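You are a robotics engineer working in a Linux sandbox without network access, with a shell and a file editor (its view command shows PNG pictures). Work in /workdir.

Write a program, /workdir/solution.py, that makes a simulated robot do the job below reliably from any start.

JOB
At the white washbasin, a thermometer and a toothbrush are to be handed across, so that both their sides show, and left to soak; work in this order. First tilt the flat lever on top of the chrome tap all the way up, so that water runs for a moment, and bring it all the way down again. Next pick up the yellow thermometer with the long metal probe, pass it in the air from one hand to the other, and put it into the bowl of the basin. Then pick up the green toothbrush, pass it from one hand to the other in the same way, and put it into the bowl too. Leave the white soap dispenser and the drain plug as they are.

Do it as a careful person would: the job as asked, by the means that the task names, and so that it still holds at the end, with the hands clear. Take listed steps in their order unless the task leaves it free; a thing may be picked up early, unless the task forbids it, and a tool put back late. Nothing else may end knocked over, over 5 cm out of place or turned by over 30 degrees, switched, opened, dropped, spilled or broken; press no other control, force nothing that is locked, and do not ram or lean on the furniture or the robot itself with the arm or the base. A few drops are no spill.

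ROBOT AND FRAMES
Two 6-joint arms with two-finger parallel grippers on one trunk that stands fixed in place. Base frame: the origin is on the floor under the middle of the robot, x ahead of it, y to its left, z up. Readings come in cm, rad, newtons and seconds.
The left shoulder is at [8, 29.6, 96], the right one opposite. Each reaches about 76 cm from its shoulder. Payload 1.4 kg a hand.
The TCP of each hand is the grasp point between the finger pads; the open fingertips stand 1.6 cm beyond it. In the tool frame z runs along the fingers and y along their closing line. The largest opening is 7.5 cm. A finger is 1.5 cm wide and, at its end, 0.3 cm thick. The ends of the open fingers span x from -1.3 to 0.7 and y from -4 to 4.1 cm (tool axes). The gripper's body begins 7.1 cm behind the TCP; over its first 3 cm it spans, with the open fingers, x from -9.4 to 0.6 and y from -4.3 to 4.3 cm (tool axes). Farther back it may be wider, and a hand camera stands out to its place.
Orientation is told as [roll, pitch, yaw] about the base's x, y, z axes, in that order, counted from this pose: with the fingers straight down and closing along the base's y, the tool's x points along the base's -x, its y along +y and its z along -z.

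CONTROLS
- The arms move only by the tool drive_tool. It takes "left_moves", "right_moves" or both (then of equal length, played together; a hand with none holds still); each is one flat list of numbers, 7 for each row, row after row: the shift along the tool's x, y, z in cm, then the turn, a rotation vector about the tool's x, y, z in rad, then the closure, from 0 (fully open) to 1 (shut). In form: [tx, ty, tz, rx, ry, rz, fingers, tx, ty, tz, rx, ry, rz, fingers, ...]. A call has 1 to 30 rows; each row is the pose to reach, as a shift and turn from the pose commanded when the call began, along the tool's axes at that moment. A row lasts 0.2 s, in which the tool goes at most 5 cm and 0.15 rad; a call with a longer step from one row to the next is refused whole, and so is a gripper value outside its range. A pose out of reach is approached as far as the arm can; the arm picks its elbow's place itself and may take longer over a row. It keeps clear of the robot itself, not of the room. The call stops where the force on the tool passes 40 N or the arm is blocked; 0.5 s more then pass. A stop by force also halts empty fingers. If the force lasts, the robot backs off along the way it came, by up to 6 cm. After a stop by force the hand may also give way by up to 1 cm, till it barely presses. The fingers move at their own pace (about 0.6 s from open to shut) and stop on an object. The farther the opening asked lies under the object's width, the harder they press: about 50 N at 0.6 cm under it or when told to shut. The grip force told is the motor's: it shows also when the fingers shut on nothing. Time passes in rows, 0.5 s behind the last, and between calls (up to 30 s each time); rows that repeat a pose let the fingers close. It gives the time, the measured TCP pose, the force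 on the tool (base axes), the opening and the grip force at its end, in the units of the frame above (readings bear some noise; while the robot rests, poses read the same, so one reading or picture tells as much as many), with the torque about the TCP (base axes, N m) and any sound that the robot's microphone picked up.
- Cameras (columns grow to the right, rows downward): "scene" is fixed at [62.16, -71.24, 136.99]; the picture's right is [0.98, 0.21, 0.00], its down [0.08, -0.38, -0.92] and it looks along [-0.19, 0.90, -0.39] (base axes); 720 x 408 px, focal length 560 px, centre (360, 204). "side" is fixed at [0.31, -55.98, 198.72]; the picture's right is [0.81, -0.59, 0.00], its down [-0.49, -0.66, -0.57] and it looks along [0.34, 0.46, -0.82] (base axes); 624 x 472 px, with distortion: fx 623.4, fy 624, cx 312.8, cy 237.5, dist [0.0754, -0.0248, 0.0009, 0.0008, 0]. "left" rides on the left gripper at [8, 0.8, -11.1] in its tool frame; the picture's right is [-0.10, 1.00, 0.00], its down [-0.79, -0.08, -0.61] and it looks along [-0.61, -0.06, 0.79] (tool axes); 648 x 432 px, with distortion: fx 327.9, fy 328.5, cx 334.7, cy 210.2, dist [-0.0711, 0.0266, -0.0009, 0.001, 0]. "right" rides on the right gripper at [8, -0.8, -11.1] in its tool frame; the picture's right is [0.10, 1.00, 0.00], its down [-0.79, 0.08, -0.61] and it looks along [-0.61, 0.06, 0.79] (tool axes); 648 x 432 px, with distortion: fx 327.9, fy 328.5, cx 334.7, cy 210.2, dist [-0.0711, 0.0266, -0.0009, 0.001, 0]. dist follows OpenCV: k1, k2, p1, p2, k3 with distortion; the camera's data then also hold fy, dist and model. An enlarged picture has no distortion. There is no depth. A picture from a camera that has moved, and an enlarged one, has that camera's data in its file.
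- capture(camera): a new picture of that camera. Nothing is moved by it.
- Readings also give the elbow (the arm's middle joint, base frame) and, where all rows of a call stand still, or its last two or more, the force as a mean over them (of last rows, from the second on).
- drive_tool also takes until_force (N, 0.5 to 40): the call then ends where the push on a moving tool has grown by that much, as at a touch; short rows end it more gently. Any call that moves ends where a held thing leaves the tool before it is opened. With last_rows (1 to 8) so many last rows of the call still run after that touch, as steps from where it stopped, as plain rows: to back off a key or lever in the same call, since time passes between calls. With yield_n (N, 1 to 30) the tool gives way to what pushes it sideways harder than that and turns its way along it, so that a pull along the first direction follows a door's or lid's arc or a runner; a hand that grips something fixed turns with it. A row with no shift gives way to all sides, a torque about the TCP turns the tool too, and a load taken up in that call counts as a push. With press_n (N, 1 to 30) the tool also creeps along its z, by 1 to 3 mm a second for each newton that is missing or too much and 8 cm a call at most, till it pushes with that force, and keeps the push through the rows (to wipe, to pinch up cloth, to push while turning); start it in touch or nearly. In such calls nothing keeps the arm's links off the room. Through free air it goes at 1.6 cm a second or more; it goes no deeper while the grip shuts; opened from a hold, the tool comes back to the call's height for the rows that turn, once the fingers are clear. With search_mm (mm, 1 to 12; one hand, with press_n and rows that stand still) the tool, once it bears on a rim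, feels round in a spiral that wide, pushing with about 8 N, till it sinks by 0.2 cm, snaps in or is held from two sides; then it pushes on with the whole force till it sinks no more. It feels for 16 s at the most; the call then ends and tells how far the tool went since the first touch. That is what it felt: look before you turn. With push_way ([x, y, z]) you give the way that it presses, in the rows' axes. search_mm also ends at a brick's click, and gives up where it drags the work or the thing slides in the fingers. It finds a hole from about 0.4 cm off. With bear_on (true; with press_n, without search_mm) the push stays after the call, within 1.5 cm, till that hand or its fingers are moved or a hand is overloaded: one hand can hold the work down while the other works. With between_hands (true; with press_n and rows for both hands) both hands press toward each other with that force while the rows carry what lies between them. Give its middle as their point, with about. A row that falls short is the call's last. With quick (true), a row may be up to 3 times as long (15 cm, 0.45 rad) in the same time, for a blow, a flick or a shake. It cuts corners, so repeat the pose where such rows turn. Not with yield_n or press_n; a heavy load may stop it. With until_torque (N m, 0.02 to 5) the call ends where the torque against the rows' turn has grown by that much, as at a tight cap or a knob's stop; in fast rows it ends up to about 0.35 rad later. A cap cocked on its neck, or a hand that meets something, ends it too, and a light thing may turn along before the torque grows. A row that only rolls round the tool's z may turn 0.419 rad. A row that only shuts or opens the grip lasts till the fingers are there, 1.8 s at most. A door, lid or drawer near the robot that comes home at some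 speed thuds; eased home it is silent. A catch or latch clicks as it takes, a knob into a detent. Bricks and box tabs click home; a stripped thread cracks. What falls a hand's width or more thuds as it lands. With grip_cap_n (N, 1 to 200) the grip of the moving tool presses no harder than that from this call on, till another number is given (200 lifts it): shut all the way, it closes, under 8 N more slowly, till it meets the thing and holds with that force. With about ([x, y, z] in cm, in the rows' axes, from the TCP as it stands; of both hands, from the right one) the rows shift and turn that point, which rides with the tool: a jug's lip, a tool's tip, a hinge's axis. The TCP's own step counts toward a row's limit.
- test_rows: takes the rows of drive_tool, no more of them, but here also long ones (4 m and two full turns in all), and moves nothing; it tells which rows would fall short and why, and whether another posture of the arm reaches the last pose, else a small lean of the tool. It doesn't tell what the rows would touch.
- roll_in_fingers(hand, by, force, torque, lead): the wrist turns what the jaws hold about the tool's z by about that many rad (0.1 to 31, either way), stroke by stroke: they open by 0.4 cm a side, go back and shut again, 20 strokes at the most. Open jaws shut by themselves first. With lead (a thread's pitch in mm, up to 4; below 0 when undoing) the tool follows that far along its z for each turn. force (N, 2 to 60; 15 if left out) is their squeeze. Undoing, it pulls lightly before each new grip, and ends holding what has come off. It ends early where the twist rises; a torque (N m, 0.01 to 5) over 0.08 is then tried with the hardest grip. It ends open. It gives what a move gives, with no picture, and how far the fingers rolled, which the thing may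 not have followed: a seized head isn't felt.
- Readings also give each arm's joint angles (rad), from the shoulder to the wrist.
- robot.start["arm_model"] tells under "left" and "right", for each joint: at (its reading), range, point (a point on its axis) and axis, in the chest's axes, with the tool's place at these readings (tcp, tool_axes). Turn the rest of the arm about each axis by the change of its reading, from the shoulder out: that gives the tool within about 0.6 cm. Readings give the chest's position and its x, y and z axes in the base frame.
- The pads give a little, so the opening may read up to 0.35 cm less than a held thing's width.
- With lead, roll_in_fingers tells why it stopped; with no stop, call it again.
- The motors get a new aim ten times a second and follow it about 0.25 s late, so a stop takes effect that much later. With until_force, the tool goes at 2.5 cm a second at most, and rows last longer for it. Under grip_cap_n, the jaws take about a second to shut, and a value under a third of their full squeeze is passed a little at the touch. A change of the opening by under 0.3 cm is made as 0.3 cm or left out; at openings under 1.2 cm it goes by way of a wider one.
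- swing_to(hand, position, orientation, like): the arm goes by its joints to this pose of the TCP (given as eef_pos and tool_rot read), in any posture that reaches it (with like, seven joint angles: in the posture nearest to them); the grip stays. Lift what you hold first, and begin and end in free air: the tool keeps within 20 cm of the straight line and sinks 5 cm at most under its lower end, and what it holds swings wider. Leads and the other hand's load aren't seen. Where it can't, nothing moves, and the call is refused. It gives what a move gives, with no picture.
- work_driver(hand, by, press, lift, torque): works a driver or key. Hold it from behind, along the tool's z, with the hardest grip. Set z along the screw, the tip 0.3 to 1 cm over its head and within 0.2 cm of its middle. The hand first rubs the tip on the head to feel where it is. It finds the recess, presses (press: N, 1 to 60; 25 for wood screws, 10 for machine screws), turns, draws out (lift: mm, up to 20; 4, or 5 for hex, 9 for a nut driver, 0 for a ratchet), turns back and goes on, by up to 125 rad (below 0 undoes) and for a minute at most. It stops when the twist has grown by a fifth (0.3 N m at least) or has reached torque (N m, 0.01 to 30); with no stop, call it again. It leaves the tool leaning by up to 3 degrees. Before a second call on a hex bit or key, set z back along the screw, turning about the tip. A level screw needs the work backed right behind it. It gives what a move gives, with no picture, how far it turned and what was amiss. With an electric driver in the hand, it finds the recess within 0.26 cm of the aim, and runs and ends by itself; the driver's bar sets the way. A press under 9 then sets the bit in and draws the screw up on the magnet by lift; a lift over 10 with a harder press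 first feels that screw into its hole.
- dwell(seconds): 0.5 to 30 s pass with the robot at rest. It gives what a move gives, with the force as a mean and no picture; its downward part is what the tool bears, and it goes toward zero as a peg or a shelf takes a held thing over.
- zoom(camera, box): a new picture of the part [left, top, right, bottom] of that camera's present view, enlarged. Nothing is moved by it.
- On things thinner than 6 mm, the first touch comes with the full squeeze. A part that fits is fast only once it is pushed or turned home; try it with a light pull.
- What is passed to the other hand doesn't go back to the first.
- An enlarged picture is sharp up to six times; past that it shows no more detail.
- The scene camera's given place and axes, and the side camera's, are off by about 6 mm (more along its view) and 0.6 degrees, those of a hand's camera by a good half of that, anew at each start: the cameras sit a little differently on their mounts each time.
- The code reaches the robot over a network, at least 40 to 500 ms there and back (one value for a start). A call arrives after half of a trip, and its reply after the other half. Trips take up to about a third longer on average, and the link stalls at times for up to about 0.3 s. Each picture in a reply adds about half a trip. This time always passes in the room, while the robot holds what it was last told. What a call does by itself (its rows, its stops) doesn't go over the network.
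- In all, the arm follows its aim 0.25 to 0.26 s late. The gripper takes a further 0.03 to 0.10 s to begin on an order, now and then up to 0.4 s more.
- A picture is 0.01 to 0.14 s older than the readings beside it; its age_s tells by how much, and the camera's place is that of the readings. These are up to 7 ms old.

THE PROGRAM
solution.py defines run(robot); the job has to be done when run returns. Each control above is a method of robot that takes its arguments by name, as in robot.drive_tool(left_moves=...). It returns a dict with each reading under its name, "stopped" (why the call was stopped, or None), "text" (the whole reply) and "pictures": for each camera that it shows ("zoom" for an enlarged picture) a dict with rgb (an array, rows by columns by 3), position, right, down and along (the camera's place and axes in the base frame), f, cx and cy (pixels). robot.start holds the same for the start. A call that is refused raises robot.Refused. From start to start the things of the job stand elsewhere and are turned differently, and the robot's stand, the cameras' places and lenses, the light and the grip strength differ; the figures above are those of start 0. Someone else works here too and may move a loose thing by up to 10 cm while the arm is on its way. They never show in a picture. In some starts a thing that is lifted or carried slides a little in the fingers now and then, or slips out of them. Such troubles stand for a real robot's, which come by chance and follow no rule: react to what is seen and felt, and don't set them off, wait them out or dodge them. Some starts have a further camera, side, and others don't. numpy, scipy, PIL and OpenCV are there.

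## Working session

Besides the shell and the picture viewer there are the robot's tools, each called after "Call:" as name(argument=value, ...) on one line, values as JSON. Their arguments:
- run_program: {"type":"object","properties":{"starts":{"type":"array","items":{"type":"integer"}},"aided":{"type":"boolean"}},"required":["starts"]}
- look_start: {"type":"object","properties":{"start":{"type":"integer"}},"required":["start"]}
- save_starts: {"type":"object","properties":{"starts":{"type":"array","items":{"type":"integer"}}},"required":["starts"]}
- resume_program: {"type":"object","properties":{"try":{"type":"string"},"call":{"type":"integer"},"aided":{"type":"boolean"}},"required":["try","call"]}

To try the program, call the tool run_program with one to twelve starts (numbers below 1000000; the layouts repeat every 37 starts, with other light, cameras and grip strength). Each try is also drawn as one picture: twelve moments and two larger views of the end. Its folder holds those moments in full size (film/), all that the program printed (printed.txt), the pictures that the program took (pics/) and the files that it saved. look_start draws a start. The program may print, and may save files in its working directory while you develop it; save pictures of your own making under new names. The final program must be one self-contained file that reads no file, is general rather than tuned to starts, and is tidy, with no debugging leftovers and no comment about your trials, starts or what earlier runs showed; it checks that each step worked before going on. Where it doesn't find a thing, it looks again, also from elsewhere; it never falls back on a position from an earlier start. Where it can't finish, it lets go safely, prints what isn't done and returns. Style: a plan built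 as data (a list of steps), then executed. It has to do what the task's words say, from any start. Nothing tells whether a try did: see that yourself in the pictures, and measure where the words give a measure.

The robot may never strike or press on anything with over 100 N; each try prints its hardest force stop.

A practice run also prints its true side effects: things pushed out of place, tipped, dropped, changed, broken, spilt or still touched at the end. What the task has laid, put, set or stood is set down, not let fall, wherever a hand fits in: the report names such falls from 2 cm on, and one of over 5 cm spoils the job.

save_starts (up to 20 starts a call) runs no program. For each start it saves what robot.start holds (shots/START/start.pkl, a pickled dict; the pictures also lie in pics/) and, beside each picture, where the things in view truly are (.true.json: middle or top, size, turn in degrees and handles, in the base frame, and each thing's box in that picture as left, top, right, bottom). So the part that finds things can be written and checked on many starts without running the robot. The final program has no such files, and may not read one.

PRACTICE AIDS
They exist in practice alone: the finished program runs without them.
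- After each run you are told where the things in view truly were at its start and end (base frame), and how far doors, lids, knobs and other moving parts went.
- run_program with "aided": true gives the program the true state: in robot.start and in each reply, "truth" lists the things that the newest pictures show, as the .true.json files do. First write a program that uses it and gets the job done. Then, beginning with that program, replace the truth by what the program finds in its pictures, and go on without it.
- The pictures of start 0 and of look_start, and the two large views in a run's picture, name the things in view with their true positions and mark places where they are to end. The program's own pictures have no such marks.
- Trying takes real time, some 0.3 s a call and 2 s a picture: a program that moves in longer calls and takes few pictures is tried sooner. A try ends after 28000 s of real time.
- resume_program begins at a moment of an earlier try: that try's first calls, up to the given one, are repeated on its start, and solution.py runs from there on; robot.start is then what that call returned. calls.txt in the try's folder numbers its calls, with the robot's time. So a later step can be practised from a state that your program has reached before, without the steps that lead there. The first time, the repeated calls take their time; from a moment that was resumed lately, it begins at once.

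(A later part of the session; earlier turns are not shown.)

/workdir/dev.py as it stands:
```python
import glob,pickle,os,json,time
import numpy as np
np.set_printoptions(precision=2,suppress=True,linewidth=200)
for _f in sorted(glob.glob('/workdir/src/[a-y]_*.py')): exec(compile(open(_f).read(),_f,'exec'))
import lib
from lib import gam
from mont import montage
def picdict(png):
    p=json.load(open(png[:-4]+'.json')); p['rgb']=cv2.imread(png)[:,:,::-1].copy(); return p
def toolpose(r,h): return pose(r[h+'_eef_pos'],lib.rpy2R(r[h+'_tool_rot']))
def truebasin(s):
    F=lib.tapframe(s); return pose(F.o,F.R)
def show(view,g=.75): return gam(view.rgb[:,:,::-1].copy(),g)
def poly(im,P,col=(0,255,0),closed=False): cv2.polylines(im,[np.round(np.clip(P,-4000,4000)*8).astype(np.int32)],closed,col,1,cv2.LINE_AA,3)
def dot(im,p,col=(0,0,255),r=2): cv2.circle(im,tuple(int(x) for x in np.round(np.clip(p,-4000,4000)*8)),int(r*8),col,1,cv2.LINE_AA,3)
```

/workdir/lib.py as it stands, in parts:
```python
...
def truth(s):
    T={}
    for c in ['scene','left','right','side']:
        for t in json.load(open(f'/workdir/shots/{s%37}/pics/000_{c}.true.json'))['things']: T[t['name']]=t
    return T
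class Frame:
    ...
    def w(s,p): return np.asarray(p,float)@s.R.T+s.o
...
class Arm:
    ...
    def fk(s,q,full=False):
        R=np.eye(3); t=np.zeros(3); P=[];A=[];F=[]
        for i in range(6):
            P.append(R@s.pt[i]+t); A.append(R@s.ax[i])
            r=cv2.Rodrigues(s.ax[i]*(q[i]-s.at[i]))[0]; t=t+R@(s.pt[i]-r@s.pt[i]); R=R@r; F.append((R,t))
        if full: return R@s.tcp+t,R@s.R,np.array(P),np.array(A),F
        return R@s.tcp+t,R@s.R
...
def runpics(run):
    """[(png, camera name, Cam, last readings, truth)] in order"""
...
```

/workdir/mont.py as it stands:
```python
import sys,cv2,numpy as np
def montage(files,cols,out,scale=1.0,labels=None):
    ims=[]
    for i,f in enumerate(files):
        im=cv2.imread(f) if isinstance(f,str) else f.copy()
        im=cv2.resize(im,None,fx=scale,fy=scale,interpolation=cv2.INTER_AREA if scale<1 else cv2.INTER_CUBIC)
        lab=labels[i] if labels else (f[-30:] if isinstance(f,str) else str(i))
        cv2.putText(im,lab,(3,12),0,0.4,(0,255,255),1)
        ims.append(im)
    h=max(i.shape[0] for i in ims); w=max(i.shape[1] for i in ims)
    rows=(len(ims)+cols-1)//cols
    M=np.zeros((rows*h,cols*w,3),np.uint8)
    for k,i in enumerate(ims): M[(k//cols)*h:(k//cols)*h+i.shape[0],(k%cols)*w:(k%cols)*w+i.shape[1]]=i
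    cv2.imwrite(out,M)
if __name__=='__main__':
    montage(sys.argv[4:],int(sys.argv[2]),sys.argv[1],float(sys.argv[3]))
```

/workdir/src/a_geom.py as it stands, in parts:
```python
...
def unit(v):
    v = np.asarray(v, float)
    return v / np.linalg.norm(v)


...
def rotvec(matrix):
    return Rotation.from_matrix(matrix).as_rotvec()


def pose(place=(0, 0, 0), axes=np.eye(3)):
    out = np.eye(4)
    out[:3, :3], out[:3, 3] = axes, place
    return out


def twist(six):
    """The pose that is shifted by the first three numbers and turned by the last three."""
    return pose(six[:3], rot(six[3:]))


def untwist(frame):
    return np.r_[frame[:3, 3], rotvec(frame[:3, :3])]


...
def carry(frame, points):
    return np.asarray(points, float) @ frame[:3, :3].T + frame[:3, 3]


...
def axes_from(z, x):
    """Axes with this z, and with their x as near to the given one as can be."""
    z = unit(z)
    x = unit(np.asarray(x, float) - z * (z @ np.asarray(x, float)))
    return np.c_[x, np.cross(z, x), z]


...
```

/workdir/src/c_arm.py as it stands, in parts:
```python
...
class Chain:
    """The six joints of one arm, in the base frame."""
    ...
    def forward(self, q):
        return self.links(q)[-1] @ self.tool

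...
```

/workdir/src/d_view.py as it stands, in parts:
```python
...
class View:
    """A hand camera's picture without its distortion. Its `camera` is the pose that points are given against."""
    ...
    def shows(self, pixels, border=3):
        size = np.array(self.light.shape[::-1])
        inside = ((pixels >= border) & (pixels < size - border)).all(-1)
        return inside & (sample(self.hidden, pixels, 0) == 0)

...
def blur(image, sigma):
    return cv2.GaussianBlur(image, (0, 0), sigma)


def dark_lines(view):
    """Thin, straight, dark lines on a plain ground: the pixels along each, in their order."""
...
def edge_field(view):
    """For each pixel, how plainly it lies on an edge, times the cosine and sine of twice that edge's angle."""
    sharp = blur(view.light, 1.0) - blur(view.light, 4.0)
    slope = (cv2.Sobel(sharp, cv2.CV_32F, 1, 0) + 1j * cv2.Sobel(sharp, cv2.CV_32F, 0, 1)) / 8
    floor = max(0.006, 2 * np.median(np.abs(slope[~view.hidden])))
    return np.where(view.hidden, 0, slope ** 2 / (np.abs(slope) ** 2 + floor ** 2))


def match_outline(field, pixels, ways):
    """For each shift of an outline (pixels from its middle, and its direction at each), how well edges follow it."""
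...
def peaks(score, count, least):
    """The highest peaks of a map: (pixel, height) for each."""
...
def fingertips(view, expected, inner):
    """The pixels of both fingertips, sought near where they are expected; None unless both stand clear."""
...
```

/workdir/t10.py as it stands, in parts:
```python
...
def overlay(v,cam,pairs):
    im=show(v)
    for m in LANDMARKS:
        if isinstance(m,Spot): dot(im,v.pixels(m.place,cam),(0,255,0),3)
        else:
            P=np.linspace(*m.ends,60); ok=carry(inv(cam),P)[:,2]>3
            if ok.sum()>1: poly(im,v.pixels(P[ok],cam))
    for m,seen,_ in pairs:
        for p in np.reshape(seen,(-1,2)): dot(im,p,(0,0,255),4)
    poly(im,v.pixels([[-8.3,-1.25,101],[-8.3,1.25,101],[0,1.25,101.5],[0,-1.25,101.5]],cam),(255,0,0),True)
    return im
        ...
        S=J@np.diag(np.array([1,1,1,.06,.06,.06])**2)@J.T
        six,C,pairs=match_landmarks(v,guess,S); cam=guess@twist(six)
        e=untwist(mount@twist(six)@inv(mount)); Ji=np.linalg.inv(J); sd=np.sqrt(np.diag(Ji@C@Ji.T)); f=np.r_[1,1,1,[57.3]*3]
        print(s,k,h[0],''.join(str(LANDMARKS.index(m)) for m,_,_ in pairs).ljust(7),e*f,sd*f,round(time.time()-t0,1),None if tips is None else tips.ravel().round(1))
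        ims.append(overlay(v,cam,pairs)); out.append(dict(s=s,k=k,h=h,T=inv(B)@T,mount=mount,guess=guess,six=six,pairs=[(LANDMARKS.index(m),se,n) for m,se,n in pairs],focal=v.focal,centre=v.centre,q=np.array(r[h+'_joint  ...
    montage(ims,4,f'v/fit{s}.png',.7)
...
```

View /workdir/v/a.png

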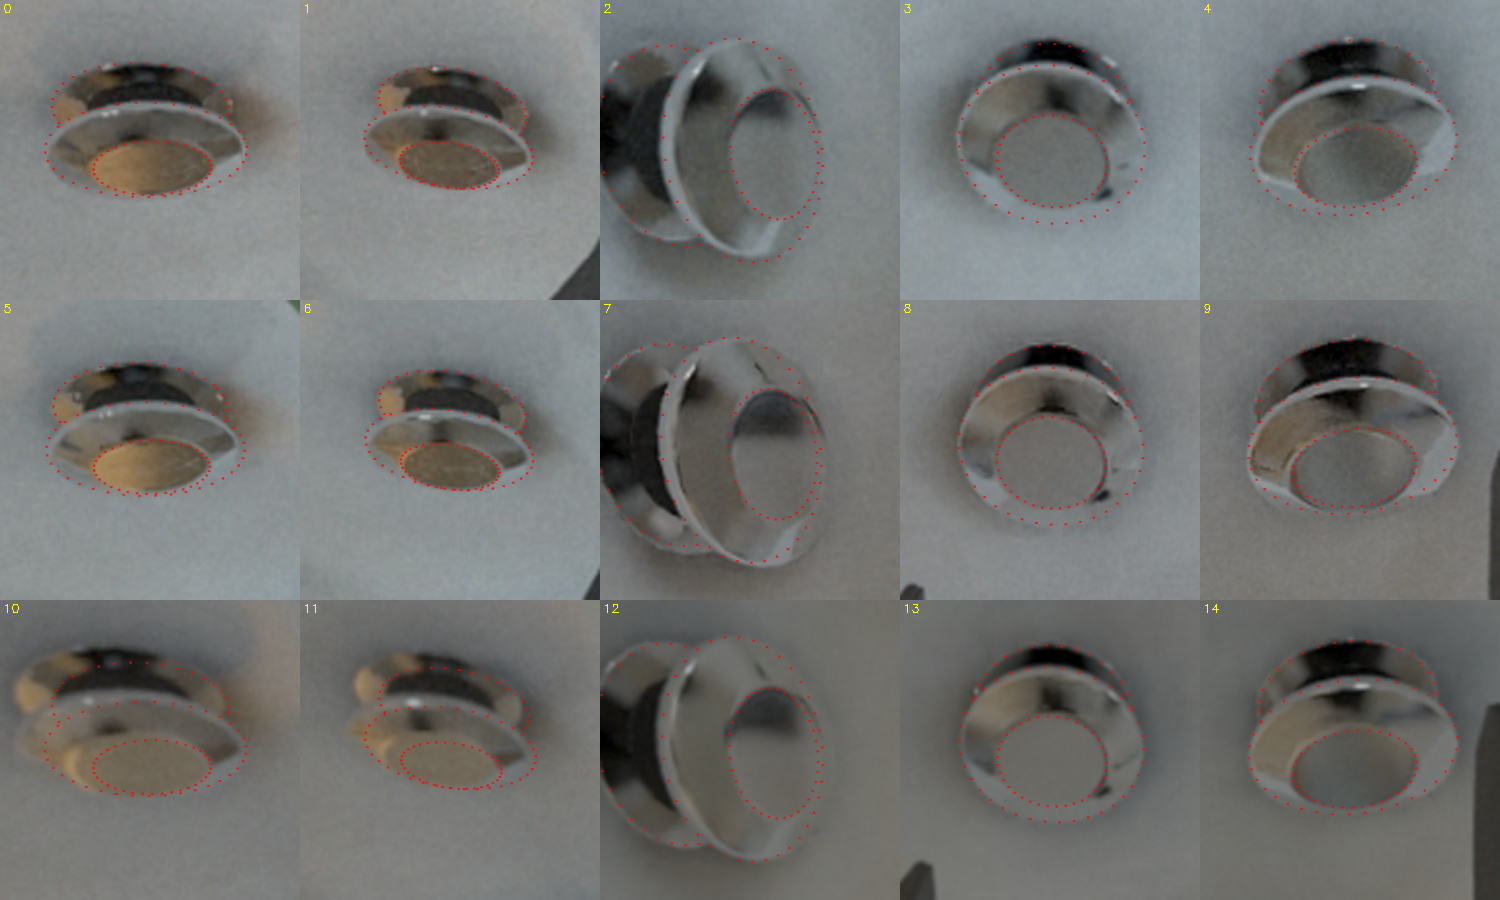

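```bash
cd /workdir && cat > src/e_locate.py <<'E'


# ---------------------------------------------------------------- a camera's pose from the basin's landmarks

class Rings:
    """A round landmark: circles (radius, height) on one axis. The first hides those below it."""

    def __init__(self, place, axis, circles, least, sureness):
        self.frame, self.circles, self.least, self.sureness = pose(place, axes_from(axis, Y)), circles, least, sureness
        self.place = self.frame[:3, 3]

    def outline(self, view, camera):
        eye, angles = carry(inv(self.frame), camera[:3, 3]), np.linspace(0, 2 * np.pi, 73)
        pixels, ways = [], []
        for radius, height in self.circles:
            ring = np.c_[radius * np.cos(angles), radius * np.sin(angles), np.full(73, height)]
            crossing = ring + (eye - ring) * -height / (eye[2] - height)
            shown = (height >= 0) | (np.linalg.norm(crossing[1:], axis=1) > self.circles[0][0])
            curve = view.pixels(carry(self.frame, ring), camera)
            steps = np.diff(curve, axis=0)
            pixels.append((curve[1:] - steps / 2)[shown])
            ways.append((steps / (np.linalg.norm(steps, axis=1, keepdims=True) + 1e-9) ** 0.5)[shown])
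        return np.concatenate(pixels) - view.pixels(self.place, camera), np.concatenate(ways)

    def find(self, view, camera, scales):
        """Where this landmark may be in the picture."""
        local = carry(inv(camera), self.place)
        if local[2] < max(8, 0.5 * np.linalg.norm(local)):
            return []
        pixels, ways = self.outline(view, camera)
        return peaks(np.max([match_outline(view.edges, scale * pixels, ways) for scale in scales], axis=0), 4, self.least)

    def merit(self, view, camera, seen):
        return 4 + 25 * (seen[1] - self.least)

    def miss(self, view, camera, seen):
        return view.pixels(self.place, camera) - seen[0]

    def noise(self, view, camera, seen):
        return np.full(2, np.hypot(0.7, view.focal[0] * self.sureness / np.linalg.norm(self.place - camera[:3, 3])))


class Seam:
    """A straight dark line on the wall."""

    def __init__(self, start, end, sureness):
        self.ends, self.sureness = np.array([start, end], float), sureness

    def find(self, view, camera, scales):
        return view.lines

    def merit(self, view, camera, seen):
        """Pixels of the line that lie along this seam speak for it, those beyond its ends against it."""
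        start, end = carry(inv(camera), self.ends)
        rays = view.rays(seen)
        across = np.cross(rays, unit(np.cross(start, end)))
        shares = across @ start / (across @ (start - end))
        within = (np.abs(shares - 0.5) < 0.53) & (np.sum(rays * (start + np.outer(shares, end - start)), axis=1) > 0)
        return 3.5 * np.log(max(within.sum(), 1) / 12) - 0.08 * np.sum(~within)

    def miss(self, view, camera, seen):
        return view.focal[0] * view.rays(seen[[0, -1]]) @ unit(np.cross(*carry(inv(camera), self.ends)))

    def noise(self, view, camera, seen):
        way = unit(self.ends[1] - self.ends[0])
        distance = np.linalg.norm(np.cross(self.ends[0] - camera[:3, 3], way))
        slant = np.linalg.norm(np.cross(view.rays(seen[[0, -1]]) @ camera[:3, :3].T, way), axis=1)
        return np.hypot(0.8, view.focal[0] * self.sureness * slant / distance)


LANDMARKS = [
    Rings([-17.68, -1.98, 77.3], Z, [(3.25, 0), (1.9, 0.7), (2.9, -1.95)], 0.36, 0.12),
    Rings([-7.16, -0.26, 83.16], [-0.8, 0, 0.6], [(1.5, 0)], 0.62, 0.1),
    Seam([WALL, -90, 91.1], [WALL, 90, 91.1], 0.06),
    Seam([WALL, -29, DECK], [WALL, 29, DECK], 0.3),
    Seam([WALL, -30.07, 60], [WALL, -30.07, 123], 0.06),
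    Seam([WALL, 29.35, 60], [WALL, 29.35, 123], 0.06),
    Seam([WALL, -90, 120.8], [WALL, 90, 120.8], 0.3),
    Seam([WALL, -31, 123.5], [WALL, 31, 123.5], 0.5),
]


def slopes(function, count, step=1e-4):
    """A function's value at zero and its derivatives there."""
    value = function(np.zeros(count))
    return value, np.transpose([(function(step * e) - value) / step for e in np.eye(count)])


def pair_up(view, guess, spread, sightings):
    """The likeliest pairing of landmarks and sightings, for a guess of the camera's pose and its covariance.

    Gives the camera's twist from the guess, that twist's covariance, the pairs and how much speaks for them.
    """
    stiffness = np.linalg.inv(spread)

    def misses(six, pairs):
        camera = guess @ twist(six)
        return np.concatenate([mark.miss(view, camera, seen) / noise for mark, seen, noise in pairs])

    def settle(six, pairs):
        for _ in range(5):
            miss, slope = slopes(lambda nudge: misses(six + nudge, pairs), 6)
            information = stiffness + slope.T @ slope
            step = np.linalg.solve(information, slope.T @ miss + stiffness @ six)
            six = six - step
            if step @ information @ step < 1:
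                break
        covariance = np.linalg.inv(information)
        cost = np.sum(misses(six, pairs) ** 2) + six @ stiffness @ six + np.linalg.slogdet(information @ spread)[1]
        merit = sum(mark.merit(view, guess @ twist(six), seen) + 3 - np.log(noise).sum() for mark, seen, noise in pairs)
        return six, covariance, pairs, merit - cost / 2

    beam = [(np.zeros(6), spread, [], 0.0)]
    for mark, options in zip(LANDMARKS, sightings):
        for six, covariance, pairs, _ in list(beam):
            camera, nudged = guess @ twist(six), [guess @ twist(six + 1e-4 * e) for e in np.eye(6)]
            for seen in options:
                miss, noise = mark.miss(view, camera, seen), mark.noise(view, camera, seen)
                if np.abs(miss).max() < 260 and not any(seen is other for _, other, _ in pairs):
                    slope = np.transpose([mark.miss(view, near, seen) - miss for near in nudged]) / 1e-4
                    if miss @ np.linalg.solve(slope @ covariance @ slope.T + np.diag(noise ** 2), miss) < 20:
                        beam.append(settle(six, pairs + [(mark, seen, noise)]))
        beam = sorted(beam, key=lambda entry: -entry[3])[:6]
    return beam[0]


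def match_landmarks(view, guess, spread):
    view.lines, view.edges, camera = dark_lines(view), edge_field(view), guess
    for scales in ((0.8, 0.89, 1, 1.12, 1.25), (0.96, 1, 1.04)):
        best = pair_up(view, guess, spread, [mark.find(view, camera, scales) for mark in LANDMARKS])
        camera = guess @ twist(best[0])
    return best
E
python3 - <<'E'
s=open('/workdir/t10.py').read()
s=s.replace("if isinstance(m,Spot): dot(im,v.pixels(m.place,cam),(0,255,0),3)","if isinstance(m,Rings):\n            if carry(inv(cam),m.place)[2]>5:\n                for q in m.outline(v,cam)[0][::3]: dot(im,q+v.pixels(m.place,cam),(0,255,0),.5)")
s=s.replace("for p in np.reshape(seen,(-1,2)): dot","for p in ([seen[0]] if isinstance(m,Rings) else seen[[0,-1]]): dot")
s=s.replace("six,C,pairs=","six,C,pairs,sc=").replace("e*f,sd*f,round(time.time()-t0,1),None if tips is None else tips.ravel().round(1))","(e*f).round(1),(sd*f).round(1),round(sc),round(time.time()-t0,1),[round(float(se[1]),2) for m,se,_ in pairs if isinstance(m,Rings)])")
open('/workdir/t10.py','w').write(s)
E
python3 t10.py > o.txt; head -45 o.txt
```

```text
1 0 r 12346   [-0.5 -0.3 -0.3  0.4 -2.4 -2.2] [0.5 0.5 0.6 0.6 0.9 0.3] 39 1.0 [0.95]
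1 1 r 12346   [-0.6 -0.3 -1.5 -1.1 -1.6 -2.2] [0.6 0.3 0.6 0.5 1.2 0.3] 36 1.1 [0.88]
1 2 r 123567  [-0.7 -1.3 -1.   1.9 -0.6 -1.5] [0.2 0.4 0.2 0.8 0.4 0.3] 41 1.2 [0.81]
1 3 r 123567  [-1.  -1.1 -1.1  2.2  0.2 -1.7] [0.2 0.3 0.2 0.5 0.4 0.3] 41 1.4 [0.79]
1 4 r 123567  [-0.7 -1.2 -1.4  2.   0.3 -1.8] [0.2 0.3 0.2 0.5 0.4 0.3] 35 0.9 [0.66]
1 5 r 123456  [-2.   0.7 -1.5  2.4 -6.5 -6. ] [0.2 0.2 0.2 0.3 0.5 0.2] 45 1.1 [0.76]
1 6 l 0235    [ 0.9  0.2  0.5 -0.7  6.7  0.4] [0.2 0.4 0.6 0.7 1.1 1. ] 27 0.7 [0.5]
1 7 l 23      [ 0.4 -0.3  0.7 -0.6  3.9  2.1] [0.9 0.7 0.8 2.  2.3 1.7] 16 0.7 []
1 8 l 0234    [ 1.3 -0.4  0.6 -0.2  8.  -0.3] [0.5 0.4 0.3 1.1 0.8 0.4] 29 1.0 [0.71]
1 9 l 0234    [ 2.   0.5  1.4  0.8  7.  -0.4] [0.4 0.2 0.3 0.7 0.8 0.3] 25 1.2 [0.7]
1 10 l 023     [ 1.1 -0.1  1.4 -2.3  6.3  1. ] [0.5 0.6 0.5 1.3 1.2 2.1] 18 1.1 [0.73]
1 11 l 267     [-0.3  0.1 -0.1 -4.8 -2.  -5.1] [0.6 0.8 1.  0.4 0.9 1.4] 17 1.0 []
1 12 r 1247    [ 0.7  1.   1.2 -0.9  0.9 -2.9] [0.3 0.6 0.5 0.9 0.6 0.5] 30 0.9 [0.85]
1 13 r 0125    [ 0.2  0.5 -0.9  0.5 -2.1 -0.6] [0.2 0.2 0.5 0.5 1.  0.3] 29 0.8 [0.74, 0.91]
1 14 r 02      [-0.8  1.5  0.8  3.7  2.6 -2.7] [0.5 0.5 0.8 1.8 1.8 3.1] 6 0.7 [0.52]
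5 0 r 12356   [-0.8 -0.9  0.2 -0.1  1.6  0.9] [0.5 0.4 0.8 0.6 0.9 0.4] 37 0.9 [0.94]
5 1 r 12346   [-0.8 -1.1 -0.5  0.2  2.2  0.3] [0.5 0.3 0.5 0.4 1.  0.2] 40 1.2 [0.92]
5 2 r 123567  [-0.1 -0.1  0.3 -1.6 -0.1  1.3] [0.2 0.4 0.2 0.8 0.4 0.3] 46 1.2 [0.87]
5 3 r 123567  [-0.1  0.1 -0.  -1.3  0.6  0.9] [0.2 0.2 0.2 0.5 0.4 0.4] 40 1.3 [0.83]
5 4 r 123567  [-0.1  0.  -0.1 -1.4  0.7  0.9] [0.2 0.2 0.2 0.5 0.4 0.3] 43 1.4 [0.85]
5 5 r 12356   [-0.3 -0.5  0.7  0.1  0.8  0.8] [0.2 0.3 0.5 0.5 0.5 0.3] 44 1.2 [0.93]
5 6 l 0235    [ 0.3 -0.2 -0.3  0.7 -0.3  1.7] [0.2 0.4 0.7 0.6 1.  1.1] 35 1.3 [0.61]
5 7 l 023     [ 0.   0.2 -0.1  0.7  0.6  2. ] [0.7 0.7 0.5 1.8 1.9 1.7] 25 0.9 [0.57]
5 8 l 023     [ 0.4 -0.1 -0.3  0.9  0.3  2.1] [0.6 0.5 0.5 1.8 1.9 1.9] 27 1.0 [0.73]
5 9 l 023     [ 0.5  0.  -0.3  0.   0.6  2.4] [0.5 0.5 0.5 1.6 2.3 2. ] 24 1.2 [0.67]
5 10 l 023     [ 0.4 -0.3  0.  -0.2 -0.   2.9] [0.5 0.6 0.5 1.3 1.1 1.9] 25 1.0 [0.7]
5 11 l 27      [ 0.3  1.1 -0.  -1.4  3.  -7.6] [0.7 0.8 1.  0.8 1.6 1.4] 8 0.8 []
5 12 r 02467   [-0.4  0.4  0.1  1.5  0.   2.4] [0.2 0.8 0.3 1.1 0.3 0.6] 33 1.2 [0.58]
5 13 r 015     [ 1.  -1.1 -0.6 -1.1 -2.   2. ] [0.5 0.6 0.7 1.8 1.9 0.4] 23 0.9 [0.76, 0.83]
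5 14 r 012     [-0.1  0.3 -0.1  1.4  0.7  7.2] [0.4 0.4 0.3 1.4 1.2 1.6] 16 0.8 [0.66, 0.72]
12 0 r 12345   [-0.4 -0.9 -0.  -2.4  1.3 -0.7] [0.5 0.3 0.4 0.3 0.8 0.2] 43 1.2 [0.97]
12 1 r 123456  [-0.2 -0.7 -0.8 -1.8  2.4 -1.1] [0.5 0.2 0.4 0.3 1.  0.2] 46 1.3 [0.93]
12 2 r 123567  [-0.1  0.6  0.1 -2.2 -0.5 -0.2] [0.2 0.3 0.2 0.7 0.4 0.2] 46 1.3 [0.89]
12 3 r 123567  [ 0.1  0.8 -0.2 -2.  -0.1 -0.4] [0.2 0.2 0.2 0.5 0.4 0.3] 40 1.4 [0.88]
12 4 r 123567  [ 0.1  0.8 -0.2 -2.2 -0.  -0.4] [0.2 0.2 0.2 0.5 0.4 0.3] 42 1.1 [0.86]
12 5 r 123456  [ 0.   0.   0.4 -2.1  0.6 -0.5] [0.2 0.2 0.2 0.3 0.5 0.2] 55 1.1 [0.94]
12 6 l 235     [ 0.4 -0.3 -0.2 -5.2 -3.8 -4.9] [0.7 0.5 0.7 0.6 1.3 1.5] 23 0.7 []
12 7 l 0234    [ 0.3 -0.2  0.4 -5.4 -7.1 -2. ] [0.5 0.6 0.3 1.1 0.8 0.3] 23 0.8 [0.51]
12 8 l 0234    [ 0.5  0.1 -1.1 -3.  -1.4 -7.8] [0.4 0.4 0.4 0.9 0.8 0.2] 24 1.1 [0.48]
12 9 l 023     [ 0.  -0.1 -0.6 -4.2 -4.5 -4.8] [0.5 0.6 0.4 1.4 1.8 1.7] 21 1.2 [0.62]
12 10 l 023     [-0.3 -0.6 -0.  -4.  -4.1 -2.5] [0.5 0.6 0.5 1.3 0.9 1.9] 19 1.3 [0.55]
12 11 l 7       [-0.1  0.2 -0.   0.1 -0.1 -1.8] [1.  1.  1.  3.3 3.3 1.5] 4 0.8 []
12 12 r 02346   [-0.2  0.4 -0.6 -0.3  1.6  0.8] [0.2 0.7 0.3 0.9 0.3 0.6] 37 1.2 [0.65]
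12 13 r 01235   [ 0.3  0.  -0.9 -0.3  2.1 -0.2] [0.2 0.2 0.5 0.5 0.9 0.4] 36 1.1 [0.84, 0.92]
12 14 r 02      [ 0.2 -0.   0.1  0.1  0.6 -0. ] [0.5 0.5 0.8 1.6 1.4 3. ] 16 0.8 [0.76]
```

```bash
cd /workdir && python3 - <<'E'
s=open('/workdir/src/e_locate.py').read()
s=s.replace('''    def find(self, view, camera, scales):
        return view.lines
''','''    def find(self, view, camera, scales):
        """An upright joint doesn't show at a grazing angle."""
        towards = unit((self.ends[0] - camera[:3, 3]) * [1, 1, 0])
        return [] if self.ends[0, 1] == self.ends[1, 1] and towards[0] < 0.38 else view.lines
''')
open('/workdir/src/e_locate.py','w').write(s)
s=open('/workdir/t10.py').read()
s=s.replace("ims.append(overlay(v,cam,pairs)); out.append(dict(","""btn=carry(inv(B),lib.truth(s)['bath thermometer button']['centre']); bp=v.pixels(btn,cam); blue=None
        c=blur(v.rgb.astype(np.float32),.8); bl=np.log(c[...,2]+5)-np.log(c[...,0]+5); yy,xx=np.mgrid[:432,:648]; rad=328*2.0/carry(inv(cam),btn)[2]
        near=np.hypot(xx-bp[0],yy-bp[1])<rad
        if near.any() and bl[near].max()>.45 and v.shows(bp[None],10)[0]:
            m=near&(bl>.6*bl[near].max()); blue=np.array([xx[m].mean(),yy[m].mean()])
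        ims.append(overlay(v,cam,pairs)); out.append(dict(btn=btn,blue=blue,""")
open('/workdir/t10.py','w').write(s)
E
python3 t10.py > o.txt
cat > t13.py <<'E'
from dev import *
from scipy.sparse import lil_matrix
F=pickle.load(open('fits.pkl','rb')); F=[f for f in F if len(f['pairs'])>=3 and f['k']!=11]
class V(View):
    def __init__(s,f): s.focal=f['focal']; s.centre=f['centre']
for f in F: f['v']=V(f)
L0=np.array([77.3,-7.16,-.26,83.16,91.1,85.7,5.8,-30.07,29.35,120.8,123.5,5.8,-17.68,-1.98,0]); SL=np.array([.5,1,1,1,1,1,.5,1,1,2,2,.3,.07,.07,.2])
def setL(L):
    M=LANDMARKS; M[0].place=np.array([L[12],L[13],L[0]]); M[1].place=L[1:4]; W=L[11]
    M[2].ends[:,2]=L[4]; M[3].ends[:,2]=L[5]; M[4].ends[:,1]=L[7]; M[5].ends[:,1]=L[8]; M[6].ends[:,2]=L[9]; M[7].ends[:,2]=L[10]
    for m in M[2:]: m.ends[:,0]=W
    M[3].ends[:,0]=L[6]
def res1(f,e,L):
    cam=f['T']@twist(e)@f['mount']; r=[e/np.array([1,1,1,.06,.06,.06])]
    for i,se,n in f['pairs']: r.append(LANDMARKS[i].miss(f['v'],cam,se)/n)
    if f['blue'] is not None: r.append((f['v'].pixels(f['btn']+L[14]*Z,cam)-f['blue'])/np.hypot(1,328*.1/np.linalg.norm(f['btn']-cam[:3,3])))
    return np.concatenate(r)
n=len(L0)
def res(x):
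    L=L0+x[:n]; setL(L); return np.concatenate([x[:n]/SL]+[res1(f,x[n+6*i:n+6*i+6],L) for i,f in enumerate(F)])
x0=np.r_[np.zeros(n),np.concatenate([untwist(inv(f['T'])@f['guess']@twist(f['six'])@inv(f['mount'])) for f in F])]
sz=[len(res1(f,np.zeros(6),L0)) for f in F]; S=lil_matrix((n+sum(sz),len(x0))); S[:,:n]=1; o=n
for i,k in enumerate(sz): S[o:o+k,n+6*i:n+6*i+6]=1; o+=k
from scipy.optimize._numdiff import approx_derivative,group_columns
g=group_columns(S); x=x0
for it in range(12):
    r=res(x); J=approx_derivative(res,x,sparsity=(S,g),method='2-point').toarray(); w=1/np.sqrt(1+(r/2)**2); x=x-np.linalg.lstsq(J*w[:,None],r*w,rcond=None)[0]
r=res(x); C=np.linalg.inv((J*w[:,None]).T@(J*w[:,None])); sd=np.sqrt(np.diag(C))
print('L',L0+x[:n]); print('sd',sd[:n]); o=n; fa=np.r_[1,1,1,[57.3]*3]; st={}
for i,f in enumerate(F):
    rr=r[o+6:o+sz[i]].reshape(-1,2); o+=sz[i]; f['e']=x[n+6*i:n+6*i+6]; f['C']=C[n+6*i:n+6*i+6,n+6*i:n+6*i+6]; ids=[p[0] for p in f['pairs']]+['b']
    for j,q in zip(ids,rr): st.setdefault(j,[]).append(np.abs(q).max())
    bad=[j for j,q in zip(ids,rr) if np.abs(q).max()>3]
    if f['s'] in(1,12,23) or bad: print(f['s'],f['k'],f['h'][0],''.join(map(str,ids[:len(rr)])).ljust(8),(f['e']*fa).round(1),(np.sqrt(np.diag(f['C']))*fa).round(1),bad)
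for j in st: print(j,len(st[j]),np.percentile(st[j],[50,90]))
for f in F: del f['v']
pickle.dump((F,L0+x[:n]),open('ba.pkl','wb'))
E
python3 t13.py
```

```text
L [ 77.7   -6.28  -0.04  82.27  91.11  86.29   5.53 -30.83  28.91 120.48 124.95   5.83 -17.64  -2.02   0.15]
sd [0.15 0.1  0.05 0.14 0.12 0.15 0.11 0.16 0.08 0.14 0.17 0.09 0.06 0.06 0.11]
1 0 r 12346b   [-0.1  0.2 -0.4  1.3 -2.7 -1.5] [0.5 0.5 0.6 0.6 0.9 0.3] []
1 1 r 12346b   [-0.2  0.7 -0.3  0.6 -3.  -1.1] [0.6 0.3 0.6 0.5 1.3 0.3] []
1 2 r 123567   [-0.7 -1.  -0.9  2.6 -0.2 -1.5] [0.2 0.4 0.2 0.8 0.4 0.3] []
1 3 r 123567   [-0.9 -1.  -0.9  2.6  0.3 -1.4] [0.2 0.3 0.2 0.5 0.4 0.3] []
1 4 r 123567   [-0.7 -1.1 -1.2  2.3  0.4 -1.6] [0.2 0.3 0.2 0.5 0.4 0.3] []
1 5 r 123456b  [-2.   0.8 -1.9  3.  -6.4 -5.5] [0.3 0.2 0.3 0.3 0.5 0.2] []
1 6 l 0235b    [ 0.5  0.1  0.5 -0.8  6.6  0.5] [0.2 0.4 0.6 0.5 0.7 0.8] []
1 8 l 023b     [ 1.  -0.2  1.2 -0.4  6.   1.2] [0.3 0.3 0.6 0.6 1.6 1.1] []
1 9 l 023b     [ 1.3  0.   1.4 -0.8  5.2  1.7] [0.2 0.2 0.4 0.6 1.8 1.1] []
1 10 l 023      [ 1.   0.3  1.5 -1.2  6.1  0.6] [0.5 0.6 0.6 1.3 1.3 2.3] []
1 12 r 1247b    [ 1.6  0.6 -0.1 -1.5  0.9 -3.3] [0.3 0.6 0.5 0.8 0.6 0.5] []
1 13 r 0125b    [-0.   0.6 -0.1  0.3 -2.9 -0.4] [0.2 0.2 0.6 0.5 1.1 0.4] []
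12 0 r 12345    [ 0.3  0.1  0.1 -1.   0.4  0.2] [0.5 0.4 0.4 0.4 0.8 0.2] []
12 1 r 123456b  [ 0.3  0.2 -0.1 -0.6  1.1 -0.2] [0.5 0.2 0.4 0.3 1.  0.2] []
12 2 r 123567   [-0.   0.9  0.2 -1.7 -0.3 -0.1] [0.2 0.4 0.2 0.7 0.4 0.2] []
12 3 r 123567   [ 0.3  1.   0.1 -1.5 -0.2  0. ] [0.2 0.2 0.2 0.5 0.4 0.3] []
12 4 r 123567   [ 0.3  1.   0.1 -1.6 -0.2  0.1] [0.2 0.3 0.2 0.5 0.4 0.3] []
12 5 r 123456b  [ 0.3  0.4  0.1 -1.1  0.5  0.1] [0.3 0.2 0.3 0.3 0.5 0.2] []
12 6 l 235b     [-0.2 -0.2  0.1 -5.3 -3.8 -5. ] [0.4 0.4 0.6 0.6 1.3 1.5] []
12 7 l 0123b    [-0.6 -0.1 -0.8 -3.9 -1.8 -6.8] [0.2 0.2 0.3 0.7 1.1 0.9] []
12 8 l 023b     [-0.5 -0.5 -0.7 -4.7 -3.5 -5.1] [0.2 0.1 0.3 0.6 1.2 1.2] []
12 9 l 023      [-0.1  0.1 -0.5 -3.4 -4.1 -5.6] [0.5 0.6 0.4 1.4 2.1 1.9] []
12 10 l 023b     [-0.4 -0.8 -0.3 -4.3 -3.6 -4.2] [0.1 0.1 0.2 0.4 0.8 1.1] []
12 12 r 02346    [-0.3  0.2  0.1 -0.6  0.2  0.7] [0.2 0.7 0.4 1.  0.4 0.6] []
12 13 r 01235    [ 0.2  0.1  0.  -0.6  0.6 -0.1] [0.2 0.3 0.6 0.5 1.1 0.4] []
23 0 r 123456b  [ 0.3  0.4  0.2 -1.7  2.2  2.4] [0.5 0.3 0.4 0.3 0.8 0.2] []
23 1 r 12346b   [ 0.9  0.   0.3 -1.2  3.2  1.5] [0.4 0.3 0.4 0.4 0.8 0.3] []
23 2 r 123567b  [ 0.5  1.6  0.8 -2.6 -0.7  1.9] [0.2 0.4 0.2 0.7 0.4 0.3] []
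23 3 r 123567   [ 1.   1.6  0.6 -2.9 -0.6  1.5] [0.2 0.2 0.2 0.4 0.4 0.2] []
23 4 r 123567   [ 1.1  1.7  0.7 -2.7 -0.7  1.8] [0.2 0.3 0.2 0.5 0.4 0.3] []
23 5 r 123456b  [ 0.9  0.4  0.5 -1.7  2.3  2.9] [0.2 0.2 0.2 0.3 0.4 0.2] []
23 6 l 0235b    [ 0.3  0.6  0.2 -0.3  2.8  1.2] [0.3 0.3 0.5 0.6 0.9 0.9] []
23 8 l 023b     [ 0.6  0.1  0.2 -0.   2.5  2. ] [0.1 0.2 0.2 1.3 1.5 1.4] []
23 9 l 023      [ 0.6  0.1  0.  -1.   2.1  2.8] [0.6 0.5 0.5 1.7 2.3 2.1] []
23 10 l 023      [ 0.6  0.4  0.4 -0.4  3.1  1.7] [0.5 0.6 0.5 1.3 1.2 2.1] []
23 12 r 02467    [-0.4 -0.   0.1  0.8  1.6  3.8] [0.2 0.7 0.3 0.9 0.4 0.5] []
23 13 r 0125b    [ 0.6 -0.1  0.2 -0.8  3.1  1.8] [0.2 0.2 0.5 0.5 1.  0.4] []
1 46 [0.15 0.33]
2 76 [0.14 0.33]
3 68 [0.19 0.37]
4 21 [0.14 0.29]
6 39 [0.14 0.3 ]
b 46 [0.19 0.34]
5 42 [0.11 0.21]
7 23 [0.17 0.28]
0 38 [0.09 0.28]
```

```bash
cd /workdir && cat > t14.py <<'E'
from dev import *
F=pickle.load(open('fits.pkl','rb')); fa=np.r_[1,1,1,[57.3]*3]
for s in (1,5,12,18,23,30):
    L=pickle.load(open(f'runs/005_start{s}/log.pkl','rb')); st=L[0][1]; M={}
    for h in('left','right'):
        p=st['pictures'][h]; M[h]=inv(toolpose(st,h))@pose(p['position'],axes_from(p['along'],p['right']))
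    if s<6: print(s,untwist(M['left']),untwist(M['right']))
    print(s,[(f['k'],*np.round([np.linalg.norm((d:=untwist(f['mount']@inv(M[f['h']]))*fa)[:3]),np.linalg.norm(d[3:])],1).tolist()) for f in F if f['s']==s and np.linalg.norm(untwist(f['mount']@inv(M[f['h']]))*fa)>.15])
E
python3 t14.py; grep -n "" runs/005_start1/printed.txt | sed -n 5,12p | cut -c1-260; sed -n 14,20p runs/005_start1/calls.txt | cut -c1-200
```

```text
1 [  8.01   0.67 -11.23  -0.5   -0.55   1.6 ] [  7.98  -0.78 -11.14  -0.53  -0.48   1.42]
1 [(0, 0.1, 0.1), (1, 0.1, 0.2), (2, 0.2, 0.2), (3, 0.2, 0.2), (4, 0.2, 0.2), (5, 0.7, 0.9), (6, 0.1, 0.3), (7, 0.2, 0.2), (8, 0.2, 0.1), (9, 0.2, 0.2), (10, 0.2, 0.1), (11, 0.3, 0.2), (12, 0.1, 0.3), (13, 0.1, 0.2), (14, 0.1, 0.1)]
5 [  8.21   0.85 -11.26  -0.5   -0.55   1.6 ] [  8.16  -0.85 -11.19  -0.53  -0.49   1.42]
5 [(0, 0.1, 0.2), (1, 0.1, 0.1), (2, 0.1, 0.1), (3, 0.1, 0.1), (4, 0.2, 0.1), (5, 0.2, 0.2), (6, 0.1, 0.1), (7, 0.2, 0.1), (8, 0.2, 0.1), (9, 0.2, 0.0), (10, 0.2, 0.1), (11, 0.3, 0.1), (12, 0.2, 0.1), (14, 0.1, 0.1)]
12 [(0, 0.2, 0.1), (1, 0.1, 0.1), (2, 0.2, 0.2), (3, 0.2, 0.2), (4, 0.2, 0.2), (5, 0.1, 0.1), (8, 0.0, 0.1), (9, 0.2, 0.3), (11, 0.2, 0.1), (12, 0.0, 0.2), (14, 0.1, 0.1)]
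18 [(0, 0.2, 0.2), (1, 0.2, 0.0), (2, 0.3, 0.3), (3, 0.3, 0.2), (4, 0.3, 0.1), (5, 0.2, 0.4), (6, 0.1, 0.1), (7, 0.2, 0.1), (8, 0.2, 0.1), (9, 0.2, 0.0), (10, 0.2, 0.1), (11, 0.3, 0.2), (12, 0.2, 0.2)]
23 [(0, 0.1, 0.2), (1, 0.2, 0.2), (2, 0.1, 0.2), (3, 0.1, 0.2), (4, 0.1, 0.2), (5, 0.4, 0.7), (6, 0.1, 0.3), (8, 0.1, 0.1), (9, 0.2, 0.1), (10, 0.2, 0.1), (11, 0.3, 0.2), (12, 0.2, 0.2)]
30 [(0, 0.1, 0.1), (1, 0.1, 0.1), (2, 0.3, 0.2), (3, 0.3, 0.2), (4, 0.3, 0.1), (5, 0.1, 0.3), (11, 0.3, 0.1), (12, 0.2, 0.1)]
5:move right t 12.0 at [-12.77  -0.01 102.42] err [-0.27 -0.01 -0.08] [0.23 0.4  0.1 ] F [-4.24  0.57  0.3 ] w 2.4 q [ 0.4   0.35  1.96 -0.44  1.2  -1.68]
6:move right t 13.4 at [-12.45  -0.15 105.04] err [ 0.05 -0.15 -0.96] [0.29 0.69 0.11] F [ 1.34 -1.63 -3.2 ] w 2.4 q [ 0.4   0.32  1.88 -0.33  1.2  -1.68]
7:move right t 15.3 at [-23.81   0.06 103.83] err [ 0.19  0.06 -0.17] [ 0.17  0.29 -0.18] F [ 4.53 -2.12  0.6 ] w 7.46 q [ 0.27 -0.04  2.34 -0.43  1.07 -1.72]
8:UNREACHABLE move [-26.  -6. 104.] 4.994669893158385 [ 0.05  0.86  0.41  1.54  0.95 -0.53]
9:move right t 19.2 at [-25.29  -6.48 103.95] err [-0.1   0.21 -0.22] [ 0.36  0.96 -0.03] F [ 3.89 -2.9   2.1 ] w 7.46 q [ 0.06  0.87  0.39  1.52  0.96 -0.53]
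10:move left t 21.8 at [-7.85 36.16 94.92] err [ 0.15  0.16 -0.08] [0.68 0.17 0.51] F [-0.14 -1.41  0.9 ] w 7.49 q [ 0.28  0.03  1.91  0.95  1.52 -0.51]
11:move left t 23.9 at [-3.85 22.44 98.16] err [0.15 0.44 0.16] [ 0.21 -0.13  0.25] F [ 1.41 -2.69  0.5 ] w 7.49 q [ 0.34  0.3   1.52  0.78  1.49 -0.47]
12:move left t 25.9 at [-1.18 19.85 93.63] err [-0.18 -0.15  0.63] [-0.57 -0.06  0.07] F [-0.07 -0.92  2.1 ] w 4.1 q [ 0.33  0.39  1.61  0.52  1.53 -0.52]
14 19.5 s capture
15 21.8 s drive_tool
16 22.1 s capture
17 23.9 s drive_tool
18 24.1 s capture
19 25.9 s drive_tool
20 26.2 s capture
```

```bash
cd /workdir && cat > t14.py <<'E'
from dev import *
F=pickle.load(open('fits.pkl','rb')); fa=np.r_[1,1,1,[57.3]*3]
for s in (1,18):
    L=pickle.load(open(f'runs/005_start{s}/log.pkl','rb')); st=L[0][1]; M={}; P=lib.runpics(f'runs/005_start{s}'); B=truebasin(s)
    ch={h:Chain(st['arm_model'][h],pose(st['chest position'],np.array(st['chest axes']).T)) for h in('left','right')}
    for h in('left','right'):
        p=st['pictures'][h]; M[h]=inv(toolpose(st,h))@pose(p['position'],axes_from(p['along'],p['right']))
    for f in F:
        if f['s']==s:
            d=untwist(f['mount']@inv(M[f['h']])); R=f['T'][:3,:3]; fk=inv(B)@ch[f['h']].forward(f['q'])
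            print(s,f['k'],f['h'][0],'cam-vs-read',R@d[:3],R@d[3:]*57.3,' fk-vs-read',fk[:3,3]-f['T'][:3,3],rotvec(fk[:3,:3]@R.T)*57.3)
E
python3 t14.py
```

```text
1 0 r cam-vs-read [-0.   -0.09 -0.02] [-0.07 -0.09  0.08]  fk-vs-read [-0.04 -0.02  0.02] [-0.07 -0.04  0.04]
1 1 r cam-vs-read [ 0.03 -0.1   0.05] [-0.09 -0.1   0.09]  fk-vs-read [-0.07 -0.04  0.01] [-0.07  0.05 -0.03]
1 2 r cam-vs-read [ 0.11 -0.13 -0.01] [-0.22  0.07 -0.04]  fk-vs-read [-0.01 -0.01  0.03] [-0.15 -0.1  -0.02]
1 3 r cam-vs-read [ 0.09 -0.12  0.04] [-0.22  0.05 -0.06]  fk-vs-read [-0.03  0.04 -0.03] [-0.07 -0.    0.02]
1 4 r cam-vs-read [ 0.07 -0.18  0.02] [-0.15  0.06 -0.04]  fk-vs-read [-0.01  0.03  0.04] [-0.04 -0.07  0.02]
1 5 r cam-vs-read [ 0.08 -0.08 -0.69] [0.62 0.69 0.01]  fk-vs-read [-0.02 -0.02  0.02] [-0.06 -0.08  0.  ]
1 6 l cam-vs-read [ 0.03 -0.12  0.02] [-0.05  0.07 -0.24]  fk-vs-read [ 0.    0.05 -0.02] [0.1  0.02 0.01]
1 7 l cam-vs-read [ 0.02 -0.17  0.04] [-0.09  0.09 -0.09]  fk-vs-read [-0.02  0.01  0.02] [-0.01  0.03  0.08]
1 8 l cam-vs-read [ 0.04 -0.17  0.06] [ 0.04  0.07 -0.12]  fk-vs-read [-0.06  0.03 -0.04] [ 0.14  0.06 -0.09]
1 9 l cam-vs-read [ 0.06 -0.17  0.07] [-0.05  0.07 -0.14]  fk-vs-read [0.02 0.01 0.  ] [-0.02 -0.02  0.06]
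1 10 l cam-vs-read [ 0.05 -0.16  0.03] [-0.    0.03 -0.08]  fk-vs-read [0.03 0.01 0.02] [ 0.   -0.05  0.05]
1 11 l cam-vs-read [-0.14 -0.22 -0.02] [ 0.07  0.2  -0.08]  fk-vs-read [0.02 0.02 0.06] [-0.05  0.12  0.  ]
1 12 r cam-vs-read [ 0.03 -0.06  0.11] [-0.18  0.04 -0.24]  fk-vs-read [-0.03  0.01  0.03] [ 0.01  0.1  -0.  ]
1 13 r cam-vs-read [ 0.03 -0.07  0.07] [-0.05 -0.07  0.15]  fk-vs-read [ 0.    0.01 -0.02] [-0.01  0.03  0.1 ]
1 14 r cam-vs-read [ 0.04 -0.07  0.02] [-0.07  0.11  0.03]  fk-vs-read [ 0.02 -0.07  0.  ] [ 0.02  0.02 -0.14]
18 0 r cam-vs-read [ 0.15 -0.1  -0.02] [-0.15 -0.02  0.18]  fk-vs-read [ 0.04  0.02 -0.06] [0.01 0.07 0.  ]
18 1 r cam-vs-read [ 0.15 -0.09  0.01] [-0.    0.01 -0.02]  fk-vs-read [-0.02 -0.02 -0.03] [ 0.1   0.06 -0.08]
18 2 r cam-vs-read [ 0.21 -0.14  0.14] [-0.23 -0.05 -0.22]  fk-vs-read [ 0.01 -0.05  0.06] [-0.02 -0.13 -0.07]
18 3 r cam-vs-read [ 0.27 -0.04  0.16] [-0.08 -0.04 -0.14]  fk-vs-read [ 0.03 -0.   -0.03] [ 0.09 -0.01  0.04]
18 4 r cam-vs-read [ 0.26 -0.03  0.16] [-0.07 -0.04 -0.13]  fk-vs-read [-0.01 -0.02 -0.  ] [ 0.09 -0.03  0.04]
18 5 r cam-vs-read [ 0.19 -0.09  0.1 ] [-0.28 -0.22  0.07]  fk-vs-read [-0.01 -0.03  0.04] [-0.03 -0.01 -0.01]
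18 6 l cam-vs-read [ 0.11 -0.02 -0.05] [ 0.06 -0.04 -0.09]  fk-vs-read [-0.    0.03 -0.07] [ 0.09  0.04 -0.11]
18 7 l cam-vs-read [ 0.13 -0.09 -0.02] [ 0.04 -0.01 -0.05]  fk-vs-read [0.06 0.02 0.03] [-0.02 -0.01  0.01]
18 8 l cam-vs-read [ 0.16 -0.08 -0.01] [ 0.11 -0.05 -0.02]  fk-vs-read [0.06 0.01 0.07] [0.   0.   0.07]
18 9 l cam-vs-read [ 0.14 -0.07  0.  ] [ 0.02 -0.01 -0.04]  fk-vs-read [ 0.03  0.04 -0.05] [ 0.05  0.07 -0.  ]
18 10 l cam-vs-read [ 0.15 -0.1   0.07] [-0.05 -0.09  0.01]  fk-vs-read [ 0.02 -0.   -0.04] [0.04 0.03 0.07]
18 11 l cam-vs-read [-0.07 -0.27  0.2 ] [-0.01 -0.04 -0.17]  fk-vs-read [-0.01  0.02  0.03] [-0.01 -0.02  0.01]
18 12 r cam-vs-read [0.18 0.12 0.01] [-0.12 -0.18 -0.11]  fk-vs-read [-0.  0.  0.] [-0.07 -0.09 -0.06]
18 13 r cam-vs-read [ 0.08 -0.05 -0.01] [ 0.03  0.01 -0.08]  fk-vs-read [ 0.01 -0.02 -0.01] [ 0.01  0.01 -0.06]
18 14 r cam-vs-read [ 0.01  0.   -0.02] [ 0.02 -0.01 -0.14]  fk-vs-read [ 0.01  0.03 -0.07] [0.01 0.13 0.05]
```

```bash
cd /workdir && cat > t15.py <<'E'
from dev import *
out=[]
for s in range(37):
    st=pickle.load(open(f'shots/{s}/start.pkl','rb'))
    for h in('left','right'):
        v=View(st['pictures'][h]); mount=inv(toolpose(st,h))@v.camera; w=7.5
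        ex=v.pixels([[.65,sg*(w/2+.15),1.6] for sg in(-1,1)],mount); inner=[v.pixels([[0.3,sg*(w/2+.3),z] for z in(-1.5,-2,-2.5)],mount) for sg in(-1,1)]
        tips=fingertips(v,ex,inner); out.append((h,untwist(mount),None if tips is None else (tips-ex).ravel()))
for h in('left','right'):
    M=np.array([m for hh,m,t in out if hh==h]); T=np.array([t for hh,m,t in out if hh==h and t is not None and abs(t[1]-t[3])<4 and abs(t[0]-t[2])<10])
    print(h,M.mean(0),M.std(0),len(T)); 
    if len(T): print(T.mean(0),T.std(0),(T[:,2]-T[:,0]).mean(),(T[:,2]-T[:,0]).std(),(T[:,3]-T[:,1]).std())
F=pickle.load(open('fits.pkl','rb'))
for s in(1,5,12,18,23,30):
    for h in('left','right'):
        T=np.array([f['tips'].ravel() for f in F if f['s']==s and f['h']==h and f['tips'] is not None]); print(s,h,len(T),np.median(T,0) if len(T) else '')
E
python3 t15.py
```

```text
left [  8.06   0.79 -11.24  -0.5   -0.55   1.6 ] [0.09 0.09 0.04 0.   0.   0.  ] 18
[-2.94  4.18  1.1   3.74] [5.03 5.4  5.95 5.9 ] 4.0381544404631775 3.9688817482559244 1.2588265064677748
right [  8.05  -0.79 -11.17  -0.53  -0.48   1.42] [0.07 0.08 0.02 0.   0.   0.  ] 21
[-2.69  1.12 -0.15  1.47] [5.89 5.76 6.33 5.46] 2.540563326514619 4.211477681211057 0.9866421850909312
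1 left 2 [ 1.91  9.1  16.41  1.22]
1 right 7 [-4.71  5.9  -3.55  6.77]
5 left 5 [-0.43  8.88  1.52  6.42]
5 right 6 [ 3.79 -0.88  7.94 -0.74]
12 left 4 [-0.47 15.96  0.66 15.43]
12 right 6 [-9.39  3.16 -8.05  1.57]
18 left 2 [ 9.5  11.72  8.78 10.1 ]
18 right 8 [0.76 2.38 4.4  3.13]
23 left 5 [-3.19  2.68 -4.17  2.  ]
23 right 7 [-7.5   8.63 -7.78  9.7 ]
30 left 6 [-2.96  4.79  1.87  3.72]
30 right 4 [ 0.84  0.05  1.39 -1.2 ]
```

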